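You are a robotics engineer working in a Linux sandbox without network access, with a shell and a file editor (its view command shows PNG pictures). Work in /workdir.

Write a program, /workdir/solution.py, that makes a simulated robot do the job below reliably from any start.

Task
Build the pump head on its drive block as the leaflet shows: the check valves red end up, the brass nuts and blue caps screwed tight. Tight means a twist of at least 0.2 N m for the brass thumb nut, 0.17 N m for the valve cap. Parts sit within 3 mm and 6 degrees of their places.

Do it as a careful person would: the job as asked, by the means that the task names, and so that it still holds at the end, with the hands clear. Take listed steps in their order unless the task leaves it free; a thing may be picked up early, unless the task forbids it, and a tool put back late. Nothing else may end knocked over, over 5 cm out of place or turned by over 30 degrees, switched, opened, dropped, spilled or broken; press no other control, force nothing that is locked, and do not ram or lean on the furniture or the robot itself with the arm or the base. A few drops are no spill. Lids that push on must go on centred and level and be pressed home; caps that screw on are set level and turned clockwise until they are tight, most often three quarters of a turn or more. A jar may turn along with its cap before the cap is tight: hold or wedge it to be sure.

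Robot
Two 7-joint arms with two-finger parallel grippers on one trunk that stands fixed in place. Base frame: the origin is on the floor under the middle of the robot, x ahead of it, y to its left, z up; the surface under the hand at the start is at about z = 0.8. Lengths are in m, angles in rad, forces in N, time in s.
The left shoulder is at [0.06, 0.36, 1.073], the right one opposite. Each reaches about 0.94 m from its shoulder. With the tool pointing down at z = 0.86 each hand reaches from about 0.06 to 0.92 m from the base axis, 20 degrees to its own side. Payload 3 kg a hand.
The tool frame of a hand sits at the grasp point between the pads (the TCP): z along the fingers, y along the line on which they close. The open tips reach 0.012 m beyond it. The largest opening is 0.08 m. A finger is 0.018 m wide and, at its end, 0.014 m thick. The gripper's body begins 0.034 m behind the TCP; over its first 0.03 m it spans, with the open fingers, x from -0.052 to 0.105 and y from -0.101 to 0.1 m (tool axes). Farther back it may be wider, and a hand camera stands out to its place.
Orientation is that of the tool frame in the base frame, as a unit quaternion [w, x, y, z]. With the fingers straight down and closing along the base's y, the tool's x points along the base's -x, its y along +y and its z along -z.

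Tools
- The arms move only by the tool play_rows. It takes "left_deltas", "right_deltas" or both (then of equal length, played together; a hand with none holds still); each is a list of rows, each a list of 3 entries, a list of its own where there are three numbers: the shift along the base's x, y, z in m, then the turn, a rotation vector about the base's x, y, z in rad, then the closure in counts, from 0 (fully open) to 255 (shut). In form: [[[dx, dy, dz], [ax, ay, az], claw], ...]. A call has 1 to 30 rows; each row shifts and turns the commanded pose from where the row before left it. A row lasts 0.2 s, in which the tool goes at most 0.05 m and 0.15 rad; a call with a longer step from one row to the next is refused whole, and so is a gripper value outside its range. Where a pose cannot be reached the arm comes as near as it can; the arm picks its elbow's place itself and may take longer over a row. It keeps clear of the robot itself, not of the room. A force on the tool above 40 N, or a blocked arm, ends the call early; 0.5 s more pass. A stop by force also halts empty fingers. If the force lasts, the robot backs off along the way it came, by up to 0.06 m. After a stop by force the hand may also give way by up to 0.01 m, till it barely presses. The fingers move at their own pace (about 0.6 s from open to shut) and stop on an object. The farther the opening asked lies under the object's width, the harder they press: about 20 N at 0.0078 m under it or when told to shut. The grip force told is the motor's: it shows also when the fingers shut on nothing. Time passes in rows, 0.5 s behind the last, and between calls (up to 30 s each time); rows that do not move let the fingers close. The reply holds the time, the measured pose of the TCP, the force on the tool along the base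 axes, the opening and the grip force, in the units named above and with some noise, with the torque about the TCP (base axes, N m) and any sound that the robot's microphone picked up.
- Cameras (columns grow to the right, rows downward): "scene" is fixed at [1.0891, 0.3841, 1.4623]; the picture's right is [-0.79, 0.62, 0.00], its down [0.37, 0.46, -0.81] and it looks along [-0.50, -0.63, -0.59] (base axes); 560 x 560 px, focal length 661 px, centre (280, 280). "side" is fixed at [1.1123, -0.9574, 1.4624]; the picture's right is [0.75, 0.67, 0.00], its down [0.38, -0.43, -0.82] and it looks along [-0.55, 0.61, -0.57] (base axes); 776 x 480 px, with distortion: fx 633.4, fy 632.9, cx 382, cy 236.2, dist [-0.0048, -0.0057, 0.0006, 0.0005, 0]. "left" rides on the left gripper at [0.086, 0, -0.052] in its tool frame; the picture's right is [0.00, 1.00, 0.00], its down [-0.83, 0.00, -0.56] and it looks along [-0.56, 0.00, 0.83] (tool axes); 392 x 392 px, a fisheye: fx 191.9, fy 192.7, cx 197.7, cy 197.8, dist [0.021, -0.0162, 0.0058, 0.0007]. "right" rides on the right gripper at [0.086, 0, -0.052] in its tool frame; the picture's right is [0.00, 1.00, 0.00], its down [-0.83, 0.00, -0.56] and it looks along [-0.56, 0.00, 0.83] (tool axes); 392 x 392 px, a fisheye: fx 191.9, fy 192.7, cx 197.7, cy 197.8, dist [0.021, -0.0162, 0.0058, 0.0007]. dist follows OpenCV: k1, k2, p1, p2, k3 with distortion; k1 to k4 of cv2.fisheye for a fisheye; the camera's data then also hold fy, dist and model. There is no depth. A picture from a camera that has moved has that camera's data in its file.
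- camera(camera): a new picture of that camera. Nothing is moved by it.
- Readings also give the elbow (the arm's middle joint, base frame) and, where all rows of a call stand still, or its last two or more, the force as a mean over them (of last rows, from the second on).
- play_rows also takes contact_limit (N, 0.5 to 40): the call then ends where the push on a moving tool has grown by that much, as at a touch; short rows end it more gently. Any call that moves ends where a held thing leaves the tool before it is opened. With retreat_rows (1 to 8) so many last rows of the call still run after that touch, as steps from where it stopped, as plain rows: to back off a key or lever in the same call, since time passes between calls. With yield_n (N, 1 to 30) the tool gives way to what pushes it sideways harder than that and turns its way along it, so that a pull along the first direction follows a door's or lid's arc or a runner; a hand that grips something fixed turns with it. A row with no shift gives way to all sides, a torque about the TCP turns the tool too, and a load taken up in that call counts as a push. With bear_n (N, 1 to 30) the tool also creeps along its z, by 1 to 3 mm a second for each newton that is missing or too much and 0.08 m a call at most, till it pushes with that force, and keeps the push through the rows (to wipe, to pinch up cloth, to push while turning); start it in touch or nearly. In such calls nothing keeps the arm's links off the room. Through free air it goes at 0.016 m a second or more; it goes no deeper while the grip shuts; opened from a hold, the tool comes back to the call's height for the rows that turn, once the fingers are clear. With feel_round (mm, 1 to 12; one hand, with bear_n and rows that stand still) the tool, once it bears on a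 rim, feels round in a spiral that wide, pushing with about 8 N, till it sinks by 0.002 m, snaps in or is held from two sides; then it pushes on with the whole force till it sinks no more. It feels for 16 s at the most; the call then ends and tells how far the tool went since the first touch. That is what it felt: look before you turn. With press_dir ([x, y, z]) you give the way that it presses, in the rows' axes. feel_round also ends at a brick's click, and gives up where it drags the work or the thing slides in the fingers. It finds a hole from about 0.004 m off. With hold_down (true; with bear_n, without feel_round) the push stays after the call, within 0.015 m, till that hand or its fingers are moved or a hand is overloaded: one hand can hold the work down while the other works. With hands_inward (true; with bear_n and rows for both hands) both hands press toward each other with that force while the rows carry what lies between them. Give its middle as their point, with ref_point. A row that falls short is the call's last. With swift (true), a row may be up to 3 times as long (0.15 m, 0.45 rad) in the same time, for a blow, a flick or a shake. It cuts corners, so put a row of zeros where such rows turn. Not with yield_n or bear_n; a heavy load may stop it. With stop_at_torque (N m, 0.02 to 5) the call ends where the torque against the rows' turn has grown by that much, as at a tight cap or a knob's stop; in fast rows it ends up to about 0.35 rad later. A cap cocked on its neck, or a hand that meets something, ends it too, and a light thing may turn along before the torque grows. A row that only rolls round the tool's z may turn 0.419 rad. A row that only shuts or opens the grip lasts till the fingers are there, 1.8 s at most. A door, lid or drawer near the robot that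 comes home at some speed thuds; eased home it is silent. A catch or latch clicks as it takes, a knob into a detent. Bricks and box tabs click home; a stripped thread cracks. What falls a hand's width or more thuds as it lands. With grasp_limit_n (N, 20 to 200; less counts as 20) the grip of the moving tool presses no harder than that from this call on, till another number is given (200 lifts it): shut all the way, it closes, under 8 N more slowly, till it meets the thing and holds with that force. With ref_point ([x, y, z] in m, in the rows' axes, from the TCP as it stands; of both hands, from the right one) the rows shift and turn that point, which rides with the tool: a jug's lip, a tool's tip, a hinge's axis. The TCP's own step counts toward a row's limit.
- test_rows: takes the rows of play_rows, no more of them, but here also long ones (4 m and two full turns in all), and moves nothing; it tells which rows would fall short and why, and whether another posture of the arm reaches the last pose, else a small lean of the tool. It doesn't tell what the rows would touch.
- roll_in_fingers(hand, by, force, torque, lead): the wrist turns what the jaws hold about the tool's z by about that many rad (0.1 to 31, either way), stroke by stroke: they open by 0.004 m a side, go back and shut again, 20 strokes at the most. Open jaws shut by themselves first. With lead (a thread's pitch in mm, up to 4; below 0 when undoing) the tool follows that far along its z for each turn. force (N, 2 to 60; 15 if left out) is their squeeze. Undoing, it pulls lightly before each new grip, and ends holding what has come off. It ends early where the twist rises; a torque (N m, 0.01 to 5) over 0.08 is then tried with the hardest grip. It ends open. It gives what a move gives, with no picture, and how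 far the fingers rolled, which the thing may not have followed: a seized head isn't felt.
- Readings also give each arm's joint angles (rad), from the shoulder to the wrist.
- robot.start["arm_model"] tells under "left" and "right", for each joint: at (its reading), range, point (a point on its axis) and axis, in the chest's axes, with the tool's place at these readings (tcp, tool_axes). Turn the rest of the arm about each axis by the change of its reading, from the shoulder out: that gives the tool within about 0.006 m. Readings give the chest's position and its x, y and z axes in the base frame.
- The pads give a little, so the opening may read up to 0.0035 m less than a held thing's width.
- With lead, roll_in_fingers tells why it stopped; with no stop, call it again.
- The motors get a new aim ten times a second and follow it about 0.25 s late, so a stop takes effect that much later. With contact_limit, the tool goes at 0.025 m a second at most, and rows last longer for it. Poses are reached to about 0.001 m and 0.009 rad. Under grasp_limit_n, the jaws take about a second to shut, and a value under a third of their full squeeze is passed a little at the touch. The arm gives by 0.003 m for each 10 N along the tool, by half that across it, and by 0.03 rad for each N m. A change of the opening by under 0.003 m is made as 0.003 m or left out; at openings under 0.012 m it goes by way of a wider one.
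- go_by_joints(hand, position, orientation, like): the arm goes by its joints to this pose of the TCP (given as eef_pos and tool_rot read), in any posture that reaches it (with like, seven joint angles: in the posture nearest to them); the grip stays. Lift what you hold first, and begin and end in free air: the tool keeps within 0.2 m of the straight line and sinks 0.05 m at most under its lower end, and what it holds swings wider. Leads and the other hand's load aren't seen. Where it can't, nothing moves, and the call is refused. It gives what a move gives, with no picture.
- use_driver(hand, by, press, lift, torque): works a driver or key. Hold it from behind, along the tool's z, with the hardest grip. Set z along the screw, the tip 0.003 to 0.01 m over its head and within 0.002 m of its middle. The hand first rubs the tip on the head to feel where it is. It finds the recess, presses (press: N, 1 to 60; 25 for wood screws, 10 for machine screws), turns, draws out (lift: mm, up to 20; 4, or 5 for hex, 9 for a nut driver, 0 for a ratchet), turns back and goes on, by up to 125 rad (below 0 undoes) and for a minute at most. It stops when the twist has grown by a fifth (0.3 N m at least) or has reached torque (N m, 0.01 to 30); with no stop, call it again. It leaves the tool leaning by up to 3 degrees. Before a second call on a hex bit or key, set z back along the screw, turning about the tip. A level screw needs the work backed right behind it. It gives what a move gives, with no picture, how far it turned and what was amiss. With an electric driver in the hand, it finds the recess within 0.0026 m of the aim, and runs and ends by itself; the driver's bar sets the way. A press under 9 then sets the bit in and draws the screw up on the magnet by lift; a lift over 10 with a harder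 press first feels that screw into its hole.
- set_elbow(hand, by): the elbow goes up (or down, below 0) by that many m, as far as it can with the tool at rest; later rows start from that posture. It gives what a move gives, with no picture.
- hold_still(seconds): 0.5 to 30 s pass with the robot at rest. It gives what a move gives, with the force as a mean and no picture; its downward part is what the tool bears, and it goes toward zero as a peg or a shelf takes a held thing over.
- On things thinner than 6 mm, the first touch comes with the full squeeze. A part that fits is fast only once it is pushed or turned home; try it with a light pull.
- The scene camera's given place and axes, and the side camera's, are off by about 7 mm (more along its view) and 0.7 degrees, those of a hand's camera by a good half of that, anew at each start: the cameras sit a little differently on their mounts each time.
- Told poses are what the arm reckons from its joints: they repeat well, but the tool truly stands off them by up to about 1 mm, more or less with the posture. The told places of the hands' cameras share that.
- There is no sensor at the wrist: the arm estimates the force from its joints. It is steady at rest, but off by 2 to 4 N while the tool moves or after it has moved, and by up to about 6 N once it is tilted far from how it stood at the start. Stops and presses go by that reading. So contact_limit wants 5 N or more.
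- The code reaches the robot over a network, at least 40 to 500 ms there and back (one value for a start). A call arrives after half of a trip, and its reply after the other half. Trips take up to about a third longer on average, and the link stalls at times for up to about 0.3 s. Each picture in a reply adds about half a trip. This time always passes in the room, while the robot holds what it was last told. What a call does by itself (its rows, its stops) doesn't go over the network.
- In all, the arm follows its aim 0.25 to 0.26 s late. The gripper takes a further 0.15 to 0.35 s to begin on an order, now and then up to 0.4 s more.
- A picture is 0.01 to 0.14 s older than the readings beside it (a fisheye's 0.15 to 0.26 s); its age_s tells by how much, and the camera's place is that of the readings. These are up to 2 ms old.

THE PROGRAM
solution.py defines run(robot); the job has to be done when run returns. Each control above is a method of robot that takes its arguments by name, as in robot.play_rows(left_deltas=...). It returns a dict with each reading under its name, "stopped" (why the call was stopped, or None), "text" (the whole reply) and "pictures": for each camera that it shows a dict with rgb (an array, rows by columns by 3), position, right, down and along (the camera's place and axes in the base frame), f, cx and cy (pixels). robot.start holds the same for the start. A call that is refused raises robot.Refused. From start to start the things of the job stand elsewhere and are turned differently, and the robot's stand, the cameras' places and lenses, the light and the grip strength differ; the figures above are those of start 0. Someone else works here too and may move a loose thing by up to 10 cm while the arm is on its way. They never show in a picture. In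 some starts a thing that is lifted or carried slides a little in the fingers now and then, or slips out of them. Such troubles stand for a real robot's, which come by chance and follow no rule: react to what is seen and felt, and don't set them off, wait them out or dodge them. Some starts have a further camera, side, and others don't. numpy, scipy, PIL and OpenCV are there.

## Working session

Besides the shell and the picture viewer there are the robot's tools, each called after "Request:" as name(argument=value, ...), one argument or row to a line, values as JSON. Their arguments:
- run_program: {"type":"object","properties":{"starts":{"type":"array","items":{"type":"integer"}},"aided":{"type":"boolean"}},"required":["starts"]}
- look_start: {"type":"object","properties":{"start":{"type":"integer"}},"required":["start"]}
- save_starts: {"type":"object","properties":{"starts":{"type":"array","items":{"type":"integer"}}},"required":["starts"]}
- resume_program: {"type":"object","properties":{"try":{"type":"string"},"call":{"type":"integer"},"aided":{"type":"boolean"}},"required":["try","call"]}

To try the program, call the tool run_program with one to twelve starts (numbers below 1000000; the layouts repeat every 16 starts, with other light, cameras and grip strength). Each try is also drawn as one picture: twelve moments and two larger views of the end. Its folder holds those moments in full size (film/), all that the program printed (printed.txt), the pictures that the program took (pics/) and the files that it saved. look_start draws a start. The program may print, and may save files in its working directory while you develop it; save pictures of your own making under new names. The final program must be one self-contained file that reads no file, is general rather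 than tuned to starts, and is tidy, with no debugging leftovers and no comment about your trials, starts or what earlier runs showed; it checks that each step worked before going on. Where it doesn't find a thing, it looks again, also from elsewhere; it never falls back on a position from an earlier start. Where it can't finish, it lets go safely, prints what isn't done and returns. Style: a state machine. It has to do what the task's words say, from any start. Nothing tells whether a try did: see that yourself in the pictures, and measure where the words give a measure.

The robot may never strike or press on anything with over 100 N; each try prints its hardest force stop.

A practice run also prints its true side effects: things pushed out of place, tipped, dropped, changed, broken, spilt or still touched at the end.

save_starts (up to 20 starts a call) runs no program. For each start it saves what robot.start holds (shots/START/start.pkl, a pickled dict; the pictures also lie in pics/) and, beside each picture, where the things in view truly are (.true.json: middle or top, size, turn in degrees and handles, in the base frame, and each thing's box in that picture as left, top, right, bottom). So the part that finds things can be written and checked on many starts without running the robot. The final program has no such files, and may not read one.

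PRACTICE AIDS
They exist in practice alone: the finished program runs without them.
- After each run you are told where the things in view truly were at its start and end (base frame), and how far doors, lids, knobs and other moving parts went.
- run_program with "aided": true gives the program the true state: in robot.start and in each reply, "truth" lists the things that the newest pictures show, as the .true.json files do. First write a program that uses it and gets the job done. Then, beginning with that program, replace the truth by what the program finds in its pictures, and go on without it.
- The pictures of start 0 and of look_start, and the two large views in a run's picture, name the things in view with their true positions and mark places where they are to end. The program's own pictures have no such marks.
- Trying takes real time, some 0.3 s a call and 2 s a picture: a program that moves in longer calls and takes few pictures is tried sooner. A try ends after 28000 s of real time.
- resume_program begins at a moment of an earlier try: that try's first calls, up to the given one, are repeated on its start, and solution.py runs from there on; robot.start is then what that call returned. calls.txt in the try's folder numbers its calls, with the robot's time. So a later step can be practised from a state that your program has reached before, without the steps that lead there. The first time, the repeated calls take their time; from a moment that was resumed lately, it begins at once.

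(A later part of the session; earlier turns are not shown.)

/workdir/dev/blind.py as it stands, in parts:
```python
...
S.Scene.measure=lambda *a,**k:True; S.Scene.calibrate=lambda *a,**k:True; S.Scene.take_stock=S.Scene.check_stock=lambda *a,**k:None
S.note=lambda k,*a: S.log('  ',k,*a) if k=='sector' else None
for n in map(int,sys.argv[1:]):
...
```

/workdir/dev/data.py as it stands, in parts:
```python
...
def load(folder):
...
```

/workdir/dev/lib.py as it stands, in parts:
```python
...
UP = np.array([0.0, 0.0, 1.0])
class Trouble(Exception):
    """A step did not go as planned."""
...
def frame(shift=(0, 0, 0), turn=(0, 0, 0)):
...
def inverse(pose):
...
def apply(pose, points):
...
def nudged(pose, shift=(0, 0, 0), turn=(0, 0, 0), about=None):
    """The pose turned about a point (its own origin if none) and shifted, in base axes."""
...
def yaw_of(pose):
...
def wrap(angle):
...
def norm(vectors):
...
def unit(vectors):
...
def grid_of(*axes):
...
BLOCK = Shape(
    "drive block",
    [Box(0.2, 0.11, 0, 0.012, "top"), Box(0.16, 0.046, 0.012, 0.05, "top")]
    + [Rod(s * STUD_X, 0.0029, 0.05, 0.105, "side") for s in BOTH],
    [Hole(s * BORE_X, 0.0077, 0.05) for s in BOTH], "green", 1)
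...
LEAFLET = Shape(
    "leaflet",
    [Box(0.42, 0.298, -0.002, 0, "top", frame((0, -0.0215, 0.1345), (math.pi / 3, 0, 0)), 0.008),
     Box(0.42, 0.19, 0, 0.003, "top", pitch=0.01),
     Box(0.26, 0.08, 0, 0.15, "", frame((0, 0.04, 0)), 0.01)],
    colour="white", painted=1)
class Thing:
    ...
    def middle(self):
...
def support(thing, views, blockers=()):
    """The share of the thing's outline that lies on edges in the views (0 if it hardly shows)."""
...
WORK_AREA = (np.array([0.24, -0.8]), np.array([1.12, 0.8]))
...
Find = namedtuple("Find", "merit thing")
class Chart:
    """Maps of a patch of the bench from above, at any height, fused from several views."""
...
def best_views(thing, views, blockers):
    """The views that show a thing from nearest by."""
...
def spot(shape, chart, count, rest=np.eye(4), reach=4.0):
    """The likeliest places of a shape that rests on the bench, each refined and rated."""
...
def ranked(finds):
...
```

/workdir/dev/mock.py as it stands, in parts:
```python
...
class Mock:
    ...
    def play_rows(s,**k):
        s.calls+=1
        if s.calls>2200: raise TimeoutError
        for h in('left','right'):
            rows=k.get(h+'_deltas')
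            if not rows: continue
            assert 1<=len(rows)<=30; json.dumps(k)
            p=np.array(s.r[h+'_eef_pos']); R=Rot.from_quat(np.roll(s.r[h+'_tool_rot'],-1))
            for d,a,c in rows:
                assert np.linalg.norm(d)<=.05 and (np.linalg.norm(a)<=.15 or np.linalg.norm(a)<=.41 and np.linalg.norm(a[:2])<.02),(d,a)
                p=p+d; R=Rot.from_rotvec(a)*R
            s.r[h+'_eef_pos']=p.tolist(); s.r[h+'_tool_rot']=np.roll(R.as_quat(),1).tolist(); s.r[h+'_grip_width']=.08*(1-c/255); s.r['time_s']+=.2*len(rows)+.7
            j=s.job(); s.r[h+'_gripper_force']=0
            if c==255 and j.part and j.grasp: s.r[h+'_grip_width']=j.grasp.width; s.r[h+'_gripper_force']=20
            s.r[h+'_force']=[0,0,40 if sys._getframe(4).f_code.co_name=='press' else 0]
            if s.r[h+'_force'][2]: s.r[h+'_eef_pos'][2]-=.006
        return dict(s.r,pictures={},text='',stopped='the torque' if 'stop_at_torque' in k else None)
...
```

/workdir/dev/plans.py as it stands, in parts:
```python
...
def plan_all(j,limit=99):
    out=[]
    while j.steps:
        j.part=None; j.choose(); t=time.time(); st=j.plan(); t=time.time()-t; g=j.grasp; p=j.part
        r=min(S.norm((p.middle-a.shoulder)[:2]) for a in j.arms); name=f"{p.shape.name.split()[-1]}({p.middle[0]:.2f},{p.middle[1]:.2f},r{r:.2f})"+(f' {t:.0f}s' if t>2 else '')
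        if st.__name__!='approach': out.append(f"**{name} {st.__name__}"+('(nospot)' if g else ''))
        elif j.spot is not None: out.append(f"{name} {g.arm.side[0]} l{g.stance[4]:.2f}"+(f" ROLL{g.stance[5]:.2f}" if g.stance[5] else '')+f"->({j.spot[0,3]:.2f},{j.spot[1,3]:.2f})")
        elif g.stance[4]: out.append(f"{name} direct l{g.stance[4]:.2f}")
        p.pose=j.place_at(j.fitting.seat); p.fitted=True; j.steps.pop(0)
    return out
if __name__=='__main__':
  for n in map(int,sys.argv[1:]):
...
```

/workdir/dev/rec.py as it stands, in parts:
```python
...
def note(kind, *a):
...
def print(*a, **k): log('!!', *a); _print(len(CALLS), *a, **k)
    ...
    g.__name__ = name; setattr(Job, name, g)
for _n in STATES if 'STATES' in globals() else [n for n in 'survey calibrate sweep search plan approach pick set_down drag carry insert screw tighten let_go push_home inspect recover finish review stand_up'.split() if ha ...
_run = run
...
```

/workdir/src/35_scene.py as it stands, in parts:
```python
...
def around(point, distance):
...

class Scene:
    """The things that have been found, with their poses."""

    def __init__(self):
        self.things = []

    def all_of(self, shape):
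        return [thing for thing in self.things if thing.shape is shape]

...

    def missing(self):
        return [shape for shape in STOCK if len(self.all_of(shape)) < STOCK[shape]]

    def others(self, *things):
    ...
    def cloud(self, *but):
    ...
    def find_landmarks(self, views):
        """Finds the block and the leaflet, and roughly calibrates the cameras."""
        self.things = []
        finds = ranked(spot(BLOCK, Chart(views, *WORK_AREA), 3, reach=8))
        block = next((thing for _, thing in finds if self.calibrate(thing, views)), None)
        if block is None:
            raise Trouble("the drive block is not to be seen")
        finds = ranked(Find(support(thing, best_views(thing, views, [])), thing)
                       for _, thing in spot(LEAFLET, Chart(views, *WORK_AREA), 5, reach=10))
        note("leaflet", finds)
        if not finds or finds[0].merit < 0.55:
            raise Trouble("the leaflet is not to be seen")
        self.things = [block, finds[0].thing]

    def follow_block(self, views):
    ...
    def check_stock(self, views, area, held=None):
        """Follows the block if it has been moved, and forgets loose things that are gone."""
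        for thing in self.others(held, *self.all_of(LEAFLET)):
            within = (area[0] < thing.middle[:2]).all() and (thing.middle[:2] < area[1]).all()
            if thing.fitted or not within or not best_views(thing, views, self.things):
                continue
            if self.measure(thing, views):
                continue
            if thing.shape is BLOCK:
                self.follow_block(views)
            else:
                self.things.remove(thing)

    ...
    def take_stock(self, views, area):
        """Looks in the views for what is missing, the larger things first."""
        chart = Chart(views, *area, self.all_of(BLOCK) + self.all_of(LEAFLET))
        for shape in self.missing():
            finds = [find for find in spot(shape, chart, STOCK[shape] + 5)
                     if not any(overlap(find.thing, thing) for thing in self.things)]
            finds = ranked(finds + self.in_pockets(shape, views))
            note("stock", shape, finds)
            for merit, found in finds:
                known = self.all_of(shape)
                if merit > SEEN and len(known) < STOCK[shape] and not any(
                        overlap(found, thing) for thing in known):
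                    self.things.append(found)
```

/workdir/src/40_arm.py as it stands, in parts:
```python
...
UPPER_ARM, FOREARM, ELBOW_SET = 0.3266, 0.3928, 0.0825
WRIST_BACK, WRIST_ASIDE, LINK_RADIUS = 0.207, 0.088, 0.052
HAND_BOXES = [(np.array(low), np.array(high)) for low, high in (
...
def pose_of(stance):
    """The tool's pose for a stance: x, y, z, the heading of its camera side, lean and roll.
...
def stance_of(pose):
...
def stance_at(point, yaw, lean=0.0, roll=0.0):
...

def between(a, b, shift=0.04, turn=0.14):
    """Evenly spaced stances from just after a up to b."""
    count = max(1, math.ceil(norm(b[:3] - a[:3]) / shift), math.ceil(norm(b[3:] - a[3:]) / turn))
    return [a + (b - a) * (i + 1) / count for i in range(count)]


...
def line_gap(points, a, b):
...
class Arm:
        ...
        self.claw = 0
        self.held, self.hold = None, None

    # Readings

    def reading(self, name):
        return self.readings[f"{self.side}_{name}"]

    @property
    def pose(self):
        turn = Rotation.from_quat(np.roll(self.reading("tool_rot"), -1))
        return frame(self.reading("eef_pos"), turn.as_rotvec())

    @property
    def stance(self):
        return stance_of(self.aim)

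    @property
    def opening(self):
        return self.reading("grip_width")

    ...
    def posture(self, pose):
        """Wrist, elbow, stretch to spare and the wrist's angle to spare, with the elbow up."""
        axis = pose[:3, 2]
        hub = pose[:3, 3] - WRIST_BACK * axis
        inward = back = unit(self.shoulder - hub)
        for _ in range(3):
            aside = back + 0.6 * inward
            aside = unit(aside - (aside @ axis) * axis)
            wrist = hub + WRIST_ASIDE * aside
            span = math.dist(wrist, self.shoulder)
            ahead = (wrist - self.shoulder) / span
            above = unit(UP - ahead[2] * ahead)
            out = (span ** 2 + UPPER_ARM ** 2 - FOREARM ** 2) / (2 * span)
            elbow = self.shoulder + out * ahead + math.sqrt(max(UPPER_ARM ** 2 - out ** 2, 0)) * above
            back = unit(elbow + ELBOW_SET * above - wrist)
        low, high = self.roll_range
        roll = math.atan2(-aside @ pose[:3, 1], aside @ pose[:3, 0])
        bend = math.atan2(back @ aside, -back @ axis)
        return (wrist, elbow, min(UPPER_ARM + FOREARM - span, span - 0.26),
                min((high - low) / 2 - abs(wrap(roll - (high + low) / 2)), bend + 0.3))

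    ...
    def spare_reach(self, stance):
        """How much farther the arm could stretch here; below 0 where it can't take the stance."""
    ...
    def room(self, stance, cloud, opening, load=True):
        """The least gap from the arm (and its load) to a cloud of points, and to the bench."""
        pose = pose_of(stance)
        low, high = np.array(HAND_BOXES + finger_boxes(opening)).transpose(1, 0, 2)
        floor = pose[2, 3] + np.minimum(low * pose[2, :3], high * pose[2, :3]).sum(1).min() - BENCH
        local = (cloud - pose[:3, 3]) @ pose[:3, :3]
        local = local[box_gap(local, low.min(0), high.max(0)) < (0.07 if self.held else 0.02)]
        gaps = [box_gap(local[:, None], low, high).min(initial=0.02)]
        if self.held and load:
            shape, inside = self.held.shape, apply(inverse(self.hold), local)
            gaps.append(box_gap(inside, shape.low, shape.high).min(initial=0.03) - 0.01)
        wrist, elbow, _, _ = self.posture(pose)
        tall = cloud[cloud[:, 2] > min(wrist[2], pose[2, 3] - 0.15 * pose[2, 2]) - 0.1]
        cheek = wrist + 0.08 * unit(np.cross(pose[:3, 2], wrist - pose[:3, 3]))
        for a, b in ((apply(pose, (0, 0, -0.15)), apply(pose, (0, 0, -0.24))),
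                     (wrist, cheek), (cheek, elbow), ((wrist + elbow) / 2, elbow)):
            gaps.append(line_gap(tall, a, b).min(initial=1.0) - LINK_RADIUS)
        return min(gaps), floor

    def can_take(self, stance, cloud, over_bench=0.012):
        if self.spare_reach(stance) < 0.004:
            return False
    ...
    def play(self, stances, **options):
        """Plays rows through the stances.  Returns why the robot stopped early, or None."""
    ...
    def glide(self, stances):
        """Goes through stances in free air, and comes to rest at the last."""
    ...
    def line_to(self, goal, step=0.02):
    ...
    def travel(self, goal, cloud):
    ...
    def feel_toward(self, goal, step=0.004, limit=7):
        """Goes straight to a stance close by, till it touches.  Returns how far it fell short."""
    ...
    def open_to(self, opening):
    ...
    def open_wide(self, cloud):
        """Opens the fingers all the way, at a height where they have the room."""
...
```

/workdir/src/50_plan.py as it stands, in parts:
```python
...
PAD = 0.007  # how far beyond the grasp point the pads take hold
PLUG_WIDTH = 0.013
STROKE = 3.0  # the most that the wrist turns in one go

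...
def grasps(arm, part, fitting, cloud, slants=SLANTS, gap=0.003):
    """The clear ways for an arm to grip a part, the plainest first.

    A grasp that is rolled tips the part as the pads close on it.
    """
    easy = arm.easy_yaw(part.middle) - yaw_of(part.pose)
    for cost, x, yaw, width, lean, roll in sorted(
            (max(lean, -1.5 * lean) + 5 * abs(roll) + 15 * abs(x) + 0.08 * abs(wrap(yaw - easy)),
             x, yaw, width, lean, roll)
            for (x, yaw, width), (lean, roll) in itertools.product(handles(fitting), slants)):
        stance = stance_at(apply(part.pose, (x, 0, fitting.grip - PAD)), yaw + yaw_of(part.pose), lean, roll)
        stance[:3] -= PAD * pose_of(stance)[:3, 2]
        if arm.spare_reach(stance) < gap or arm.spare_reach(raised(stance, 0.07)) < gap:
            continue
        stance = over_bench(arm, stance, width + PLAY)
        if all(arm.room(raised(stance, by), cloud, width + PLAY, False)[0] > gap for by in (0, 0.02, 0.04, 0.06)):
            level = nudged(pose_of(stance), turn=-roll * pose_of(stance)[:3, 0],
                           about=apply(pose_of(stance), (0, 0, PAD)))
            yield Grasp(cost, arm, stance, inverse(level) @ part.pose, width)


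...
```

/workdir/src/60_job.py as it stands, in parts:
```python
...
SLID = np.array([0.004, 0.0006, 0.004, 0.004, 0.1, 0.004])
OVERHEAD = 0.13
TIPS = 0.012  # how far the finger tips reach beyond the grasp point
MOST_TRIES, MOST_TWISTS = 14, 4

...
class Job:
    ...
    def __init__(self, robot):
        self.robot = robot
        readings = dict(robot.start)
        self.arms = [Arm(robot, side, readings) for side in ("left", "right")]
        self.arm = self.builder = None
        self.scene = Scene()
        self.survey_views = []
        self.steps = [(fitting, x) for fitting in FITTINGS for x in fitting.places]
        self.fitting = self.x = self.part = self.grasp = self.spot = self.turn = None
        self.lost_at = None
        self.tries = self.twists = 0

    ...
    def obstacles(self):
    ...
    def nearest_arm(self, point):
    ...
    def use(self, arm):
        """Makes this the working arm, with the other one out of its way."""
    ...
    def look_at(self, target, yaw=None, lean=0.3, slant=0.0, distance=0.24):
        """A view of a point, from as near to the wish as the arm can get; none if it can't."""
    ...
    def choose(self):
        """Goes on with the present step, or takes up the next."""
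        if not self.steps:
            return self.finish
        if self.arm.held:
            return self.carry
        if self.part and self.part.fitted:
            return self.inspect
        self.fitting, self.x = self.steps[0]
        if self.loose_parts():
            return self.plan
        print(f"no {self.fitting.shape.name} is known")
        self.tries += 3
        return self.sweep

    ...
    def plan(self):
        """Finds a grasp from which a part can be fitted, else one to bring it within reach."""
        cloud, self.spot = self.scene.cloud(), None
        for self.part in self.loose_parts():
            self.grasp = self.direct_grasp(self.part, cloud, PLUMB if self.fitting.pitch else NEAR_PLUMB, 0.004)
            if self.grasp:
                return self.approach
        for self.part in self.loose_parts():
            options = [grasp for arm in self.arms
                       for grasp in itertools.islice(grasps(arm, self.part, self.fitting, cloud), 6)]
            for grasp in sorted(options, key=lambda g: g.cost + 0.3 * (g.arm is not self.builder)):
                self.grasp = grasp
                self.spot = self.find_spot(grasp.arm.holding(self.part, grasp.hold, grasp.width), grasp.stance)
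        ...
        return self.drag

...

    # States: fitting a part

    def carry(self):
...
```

View /workdir/v/a.png

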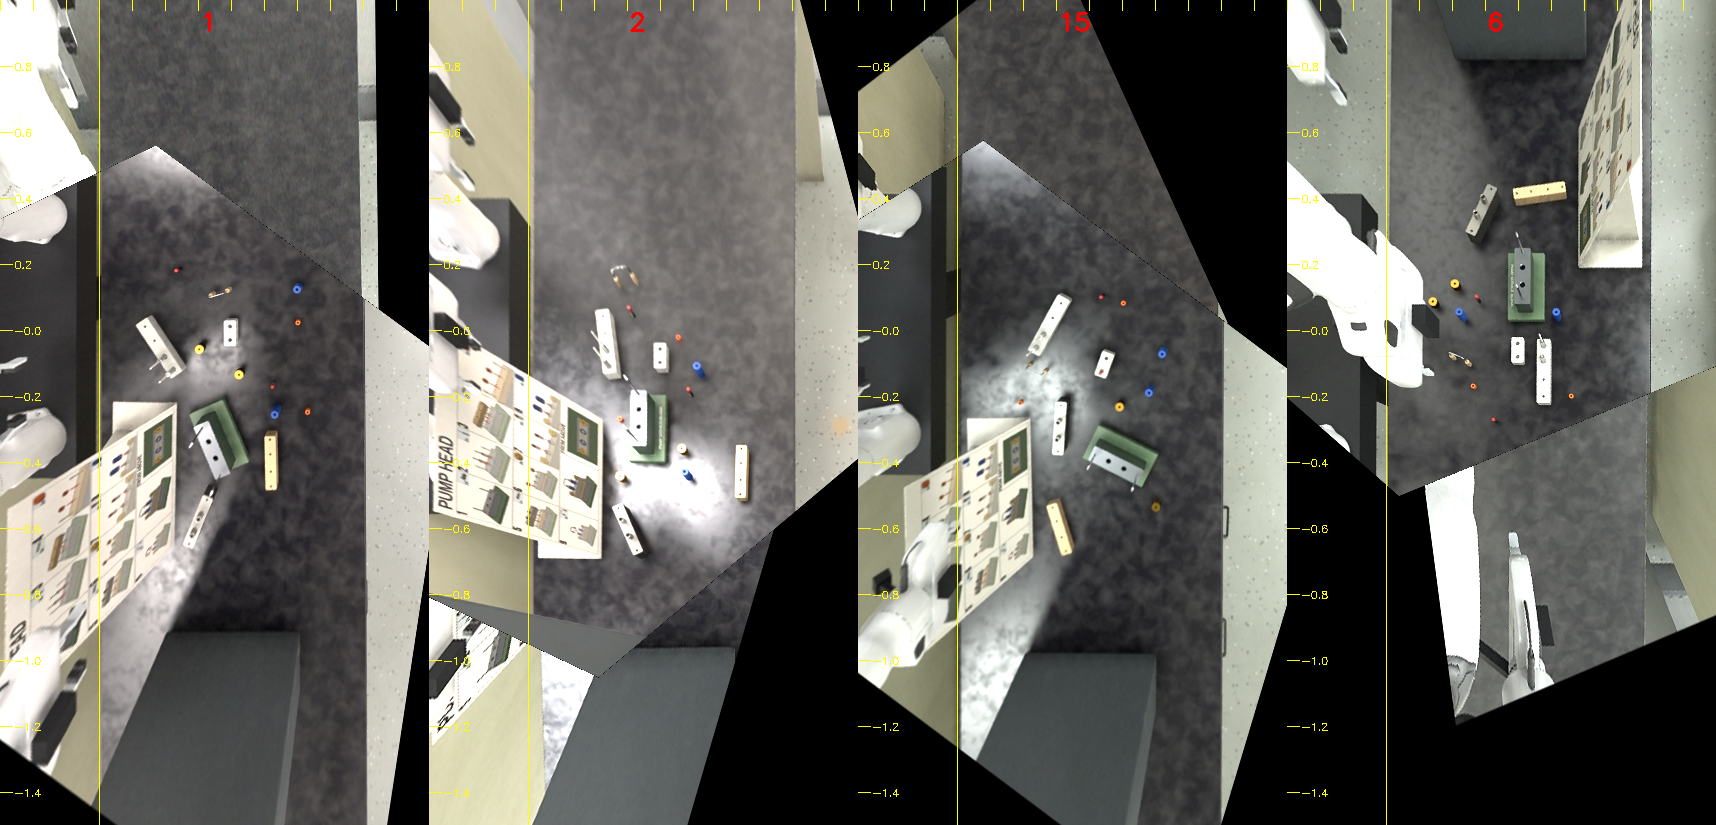

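```bash
cd /workdir; python3 - <<'EOF'
import re
def sub(path, old, new, count=1):
    s=open(path).read(); assert s.count(old)>=1, (path, old); open(path,'w').write(s.replace(old,new,count))
sub('src/40_arm.py','WRIST_BACK, WRIST_ASIDE, LINK_RADIUS = 0.207, 0.088, 0.052','WRIST_BACK, WRIST_ASIDE = 0.207, 0.088\nLINK_RADIUS, ELBOW_RADIUS = 0.052, 0.088')
sub('src/40_arm.py','''    count = max(1, math.ceil(norm(b[:3] - a[:3]) / shift), math.ceil(norm(b[3:] - a[3:]) / turn))
''','''    yaw, lean, roll = np.abs(b - a)[3:]
    count = max(1, math.ceil(norm(b[:3] - a[:3]) / shift), math.ceil(math.hypot(yaw + roll, lean) / turn))
''')
sub('src/40_arm.py','''            gaps.append(line_gap(tall, a, b).min(initial=1.0) - LINK_RADIUS)
''','''            gaps.append(line_gap(tall, a, b).min(initial=1.0) - LINK_RADIUS)
        across = 0.05 * unit(np.cross(UP, elbow - self.shoulder))
        for a, b in ((elbow - across, elbow + across), (self.shoulder + 0.12 * UP, elbow)):
            gaps.append(line_gap(tall, a, b).min(initial=1.0) - ELBOW_RADIUS)
''')
sub('src/40_arm.py','span - 0.26','span - 0.24')
sub('src/40_arm.py','''def between(a, b''','''def backed(stance, by):
    """The stance drawn back along the fingers."""
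    return np.append(apply(pose_of(stance), (0, 0, -by)), stance[3:])


def between(a, b''')
sub('src/50_plan.py','''        stance = stance_at(apply(part.pose, (x, 0, fitting.grip - PAD)), yaw + yaw_of(part.pose), lean, roll)
        stance[:3] -= PAD * pose_of(stance)[:3, 2]
''','''        point = apply(part.pose, (x, 0, fitting.grip - PAD))
        stance = backed(stance_at(point, yaw + yaw_of(part.pose), lean, roll), PAD)
''')
open('src/50_plan.py','a').write('''

def leaflet_track(home, offset):
    """The leaflet's pose when slid outward by so much: square to the bench, along its near edge."""
    share = min(1.0, offset / 0.2)
    askew = wrap(2 * yaw_of(home) - math.pi) / 2
    return nudged(home, (-0.05 * share, math.copysign(offset, home[1, 3]), 0), -share * askew * UP)


def leaflet_way(arm, leaflet, home, offset, cloud):
    """The stances in which a hand that pinches the leaflet's inner edge slides it to an offset."""
    sheet = LEAFLET.solids[0]
    inner = -math.copysign(1, home[1, 0] * home[1, 3])
    offsets = np.linspace(abs(leaflet.pose[1, 3] - home[1, 3]), offset, 21)
    poses = [leaflet.pose] + [leaflet_track(home, by) for by in offsets[1:]]
    for slant, up, flip in grid_of((0.35, 0.5, 0.15), (-0.02, 0.01, -0.05, 0.04, 0.07), (1, -1)):
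        fingers, closing = np.array([-inner * math.cos(slant), -math.sin(slant), 0]), flip * inner * UP
        pinch = frame((inner * (sheet.high[0] - 0.008), up, sheet.low[2] / 2))
        pinch[:3, :3] = np.column_stack([np.cross(closing, fingers), closing, fingers])
        way = [stance_of(pose @ sheet.place @ pinch) for pose in poses]
        if all(arm.spare_reach(stance) > 0.004 and min(arm.room(stance, cloud, PINCH_OPENING)) > 0.012
               for stance in way + [backed(way[0], 0.05), backed(way[-1], 0.05)]):
            return way
    raise Trouble("the leaflet cannot be slid along")
''')
sub('src/50_plan.py','STROKE = 3.0','PINCH_OPENING = 0.05\nSTROKE = 3.0')
sub('src/35_scene.py','''        finds = ranked(Find(support(thing, best_views(thing, views, [])), thing)
                       for _, thing in spot(LEAFLET, Chart(views, *WORK_AREA), 5, reach=10))
        note("leaflet", finds)
        if not finds or finds[0].merit < 0.55:
            raise Trouble("the leaflet is not to be seen")
        self.things = [block, finds[0].thing]
''','''        self.things = [block, find_leaflet(views, WORK_AREA)]
''')
sub('src/35_scene.py','''class Scene:''','''def find_leaflet(views, area):
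    finds = ranked(Find(support(thing, best_views(thing, views, [])), thing)
                   for _, thing in spot(LEAFLET, Chart(views, *area), 5, reach=10))
    note("leaflet", finds)
    if not finds or finds[0].merit < 0.55:
        raise Trouble("the leaflet is not to be seen")
    return finds[0].thing


class Scene:''')
sub('src/35_scene.py','''    def missing(self):''','''    @property
    def leaflet(self):
        return self.all_of(LEAFLET)[0]

    def missing(self):''')
sub('src/35_scene.py','self.others(held, *self.all_of(LEAFLET))','self.others(held, self.leaflet)')
sub('src/35_scene.py','self.all_of(BLOCK) + self.all_of(LEAFLET)','[self.block, self.leaflet]')
sub('src/60_job.py','self.lost_at = None\n','self.lost_at = self.leaflet_home = None\n')
sub('src/60_job.py','''                    return self.approach
        return self.drag
''','''                    return self.approach
        in_the_way = norm(self.scene.leaflet.middle - self.builder.shoulder) < 0.55
        return self.move_leaflet if in_the_way and self.leaflet_offset() < ASIDE / 2 else self.drag
''')
sub('src/60_job.py','''    # States: fitting a part
''','''    # States: making way for the elbow

    def leaflet_offset(self):
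        if self.leaflet_home is None:
            return 0.0
        return norm((self.scene.leaflet.pose - self.leaflet_home)[:2, 3])

    def locate_leaflet(self):
        leaflet = self.scene.leaflet
        inward = -math.copysign(1, leaflet.middle[1])
        views = [view for x, y, z in ((0.08, 0.2, -0.1), (0.08, 0.05, -0.1), (0.0, 0.2, 0.0))
                 for view in self.look_at(leaflet.middle + (x, inward * y, z), distance=0.33)]
        note("views", views)
        leaflet.pose = find_leaflet(views, around(leaflet.middle, 0.35)).pose

    def slide_leaflet(self, offset):
        """Pinches the leaflet's inner edge, and slides it along the bench to an offset from home."""
        leaflet = self.scene.leaflet
        self.use(self.nearest_arm(leaflet.middle))
        arm = self.arm
        arm.open_wide(self.obstacles())
        self.locate_leaflet()
        if self.leaflet_home is None:
            self.leaflet_home = leaflet.pose
        first, *way = leaflet_way(arm, leaflet, self.leaflet_home, offset, self.scene.cloud(leaflet))
        arm.open_to(PINCH_OPENING)
        arm.travel(backed(first, 0.05), self.obstacles())
        if arm.feel_toward(first, 0.005) < 0.004:
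            arm.open_to(0)
            hold = inverse(arm.pose) @ leaflet.pose
            note("pinch", first, arm.opening, arm.reading("force"))
            stop = arm.play(way, contact_limit=14)
            note("slid", stop, arm.opening, arm.reading("force"))
            leaflet.pose = arm.pose @ hold
            arm.open_to(PINCH_OPENING)
        arm.glide(arm.line_to(backed(arm.stance, 0.05), 0.01))
        self.locate_leaflet()
        note("leaflet at", leaflet, self.leaflet_offset())

    def move_leaflet(self):
        """Slides the leaflet aside, for the elbow can't stretch over it."""
        self.slide_leaflet(ASIDE)
        self.tries += 1
        return self.plan

    def return_leaflet(self):
        """Slides the leaflet back to where it stood."""
        self.slide_leaflet(0.0)
        self.tries += 2
        return self.choose

    # States: fitting a part
''')
sub('src/60_job.py','''        if not self.steps:
            return self.finish
        if self.arm.held:''','''        if not self.steps:
            return self.return_leaflet if self.leaflet_offset() > 0.02 else self.finish
        if self.arm.held:''')
sub('src/60_job.py','OVERHEAD = 0.13\n','OVERHEAD = 0.13\nASIDE = 0.4  # how far the leaflet is slid out of the way\n')
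sub('dev/rec.py',"finish review","finish move_leaflet return_leaflet review")
sub('dev/plans.py',"        if st.__name__!='approach':","""        if st.__name__=='move_leaflet':
            L=j.scene.leaflet; j.leaflet_home=L.pose; arm=j.nearest_arm(L.middle)
            try: w=S.leaflet_way(arm,L,L.pose,S.ASIDE,j.scene.cloud(L)); out.append(f"LEAFLET for {name} {w[0].round(2)}")
            except S.Trouble as e: out.append(f'**{e}')
            L.pose=S.leaflet_track(L.pose,S.ASIDE); continue
        if st.__name__!='approach':""")
sub('dev/plans.py',"    return out\n","""    if j.leaflet_home is not None:
        L=j.scene.leaflet
        try: w=S.leaflet_way(j.nearest_arm(L.middle),L,j.leaflet_home,0,j.scene.cloud(L)); out.append(f"BACK {w[0].round(2)}")
        except S.Trouble as e: out.append(f'**back {e}')
    return out
""")
EOF
dev/build.sh dev/rec.py; export OMP_NUM_THREADS=1; (timeout 550 python3 dev/plans.py 0 1 2 3 4 5 6 7 > /tmp/p1.txt 2>&1 &  timeout 550 python3 dev/plans.py 8 9 10 11 12 13 14 15 > /tmp/p2.txt 2>&1; wait); cat /tmp/p1.txt /tmp/p2.txt; python3 -c "
import pickle; print(pickle.load(open('shots/1/start.pkl','rb'))['arm_model']['right']['range'])"
```

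```text
0 0s head(0.60,-0.44,r0.55) direct l-0.20
1 2s seal(0.90,0.04,r0.90) l l0.70->(0.74,0.00); LEAFLET for seal(0.93,-0.23,r0.88) [ 0.47 -0.21  0.92  0.61 -0.95 -1.03]; seal(0.93,-0.23,r0.88) r l0.48->(0.82,-0.30); cap(0.90,0.14,r0.87) l l0.48->(0.74,0.00); BACK [ 0.41 -0.61  0.92  0.63 -0.95 -1.03]
2 1s LEAFLET for plate(0.94,-0.44,r0.89) [ 0.46 -0.28  0.92  0.61 -0.95 -1.03]; **plate(0.94,-0.44,r0.89) drag; BACK [ 0.4  -0.68  0.92  0.63 -0.95 -1.03]
3 2s LEAFLET for plate(0.93,-0.28,r0.88) [ 0.46 -0.17  0.92  0.63 -0.95 -1.03]; plate(0.93,-0.28,r0.88) r l0.48->(0.82,-0.34); seal(0.89,-0.02,r0.89) r l0.58->(0.72,0.00); seal(0.73,0.18,r0.69) l l0.00->(0.70,0.06); nut(0.86,-0.19,r0.82) r l-0.20->(0.80,-0.18); valve(0.85,0.06,r0.84) l l-0.20->(0.74,0.00); capillary(0.67,0.14,r0.65) r l0.00->(0.68,0.08); BACK [ 0.41 -0.57  0.92  0.63 -0.95 -1.03]
4 2s seal(0.74,0.09,r0.74) direct l0.20; nut(0.83,-0.18,r0.79) r l-0.20->(0.80,-0.18); cap(0.45,-0.23,r0.41) r l0.20->(0.44,-0.18)
5 2s seal(0.77,0.21,r0.72) l l0.00->(0.56,0.22); nut(0.77,-0.01,r0.80) r l-0.20->(0.72,0.02); valve(0.73,0.12,r0.71) l l0.00->(0.72,0.02); cap(0.82,-0.07,r0.82) r l0.35->(0.78,-0.10); capillary(0.85,0.06,r0.85) l l0.35->(0.56,0.06)
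6 2s piston(0.78,-0.05,r0.78) direct l-0.20; piston(0.78,-0.10,r0.77) r l0.00->(0.64,-0.14); seal(0.86,-0.19,r0.82) r l-0.20->(0.62,-0.16); valve(0.63,-0.27,r0.58) r l0.00->(0.58,-0.20); cap(0.82,0.05,r0.82) l l0.20->(0.60,0.02)
7 1s LEAFLET for valve(0.91,-0.09,r0.89) [ 0.47 -0.32  0.92  0.63 -0.95 -1.03]; valve(0.91,-0.09,r0.89) r l0.58->(0.76,-0.10); BACK [ 0.42 -0.72  0.92  0.63 -0.95 -1.03]
8 4s seal(0.80,-0.10,r0.78) direct l0.20; nut(0.84,-0.02,r0.85) l l0.48->(0.76,-0.04); valve(0.69,0.15,r0.67) direct l-0.20; cap(0.78,0.07,r0.78) l l0.00->(0.72,0.02); capillary(0.67,0.23,r0.62) l l0.00->(0.66,0.12)
9 3s plate(0.59,-0.46,r0.54) r l0.00 ROLL-0.12->(0.76,-0.46); seal(0.85,0.14,r0.82) l l-0.20->(0.74,-0.02); nut(0.56,-0.21,r0.52) r l0.20->(0.58,-0.18); LEAFLET for nut(0.92,-0.18,r0.88) [ 0.46 -0.23  0.92  0.63 -0.95 -1.03]; nut(0.92,-0.18,r0.88) r l0.48->(0.80,-0.32); valve(0.87,0.02,r0.88) r l0.70->(0.76,-0.04); BACK [ 0.41 -0.63  0.92  0.63 -0.95 -1.03]
10 2s cap(0.86,-0.25,r0.81) r l-0.20->(0.82,-0.32); capillary(0.51,-0.17,r0.49) r l0.20->(0.52,-0.16)
11 2s seal(0.79,-0.04,r0.80) direct l0.20; seal(0.68,0.20,r0.64) l l0.00->(0.52,0.24); head(0.83,-0.11,r0.81) r l0.35->(0.80,-0.16); valve(0.74,0.03,r0.76) direct l0.20; capillary(0.88,-0.04,r0.88) l l0.48->(0.78,-0.10)
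12 4s plate(0.88,-0.43,r0.83) r l-0.20->(0.82,-0.44); seal(0.76,0.06,r0.76) l l0.00->(0.72,0.02); valve(0.81,-0.10,r0.79) direct l-0.20; LEAFLET for cap(0.93,-0.30,r0.88) [ 0.46 -0.21  0.89 -2.49  0.95  1.03]; cap(0.87,-0.13,r0.84) r l-0.20->(0.80,-0.16); cap(0.93,-0.30,r0.88) r l0.48->(0.82,-0.30); capillary(0.55,0.06,r0.57) r l0.00->(0.52,0.06); BACK [ 0.41 -0.61  0.89 -2.51  0.95  1.03]
13 2s seal(0.74,0.27,r0.69) l l0.00->(0.68,0.08); cap(0.79,-0.05,r0.79) r l-0.20->(0.76,-0.04); cap(0.86,0.17,r0.83) l l-0.20->(0.70,0.06); capillary(0.68,0.26,r0.63) l l0.00->(0.66,0.12)
14 3s valve(0.72,0.14,r0.70) l l0.00->(0.68,0.08); LEAFLET for valve(0.86,-0.12,r0.84) [ 0.46 -0.2   0.89 -2.51  0.95  1.03]; valve(0.86,-0.12,r0.84) direct l-0.20; cap(0.82,-0.08,r0.81) r l0.20->(0.78,-0.10); BACK [ 0.41 -0.6   0.89 -2.51  0.95  1.03]
15 3s seal(0.49,-0.22,r0.45) direct l-0.20; seal(0.80,0.08,r0.79) l l0.00->(0.72,0.02); LEAFLET for nut(0.90,-0.53,r0.86) [ 0.45 -0.28  0.92  0.65 -0.95 -1.03]; nut(0.90,-0.53,r0.86) r l0.35->(0.80,-0.52); valve(0.74,0.10,r0.72) direct l-0.20; cap(0.88,-0.18,r0.84) r l-0.20->(0.80,-0.18); cap(0.92,-0.06,r0.91) r l0.80->(0.76,-0.06); BACK [ 0.41 -0.68  0.92  0.63 -0.95 -1.03]
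[[-2.86234, 2.86234], [-1.72788, 1.72788], [-2.86234, 2.86234], [0.10472, 3.03687], [-2.86234, 2.86234], [-0.57596, 3.12414], [-3.64774, 2.07694]]
```

```bash
cd /workdir; export OMP_NUM_THREADS=1; sed -i 's/^S.note=lambda k/S.find_leaflet=lambda v,a:S.JOB[0].scene.leaflet\nS.note=lambda k/' dev/blind.py; sed -i "s/if c==255 and j.part and j.grasp:/if c==255 and j.part and j.grasp and j.steps:/" dev/mock.py; (timeout 550 python3 dev/blind.py 1 12 15 > /tmp/p1.txt 2>&1 &  timeout 550 python3 dev/blind.py 2 9 6 > /tmp/p2.txt 2>&1; wait); cat /tmp/p1.txt /tmp/p2.txt
```

```text
1 calls 954 sim 1322 cpu 10.9 pics 267 setdowns 3 sectors [3.0, 3.0, 3.0, 3.0]
     954 all parts are fitted
12 calls 987 sim 1320 cpu 12.6 pics 279 setdowns 5 sectors [3.0, 3.0, 3.0, 3.0]
     987 all parts are fitted
15 calls 971 sim 1352 cpu 12.3 pics 271 setdowns 4 sectors [3.0, 3.0, 3.0, 3.0]
     971 all parts are fitted
2 calls 916 sim 1247 cpu 9.1 pics 257 setdowns 0 sectors [3.0, 3.0, 3.0, 3.0]
     916 all parts are fitted
9 calls 994 sim 1364 cpu 13.6 pics 279 setdowns 5 sectors [3.0, 3.0, 3.0, 3.0]
     994 all parts are fitted
6 calls 864 sim 1149 cpu 8.8 pics 229 setdowns 4 sectors [3.0, 3.0, 3.0, 3.0]
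     864 all parts are fitted
```

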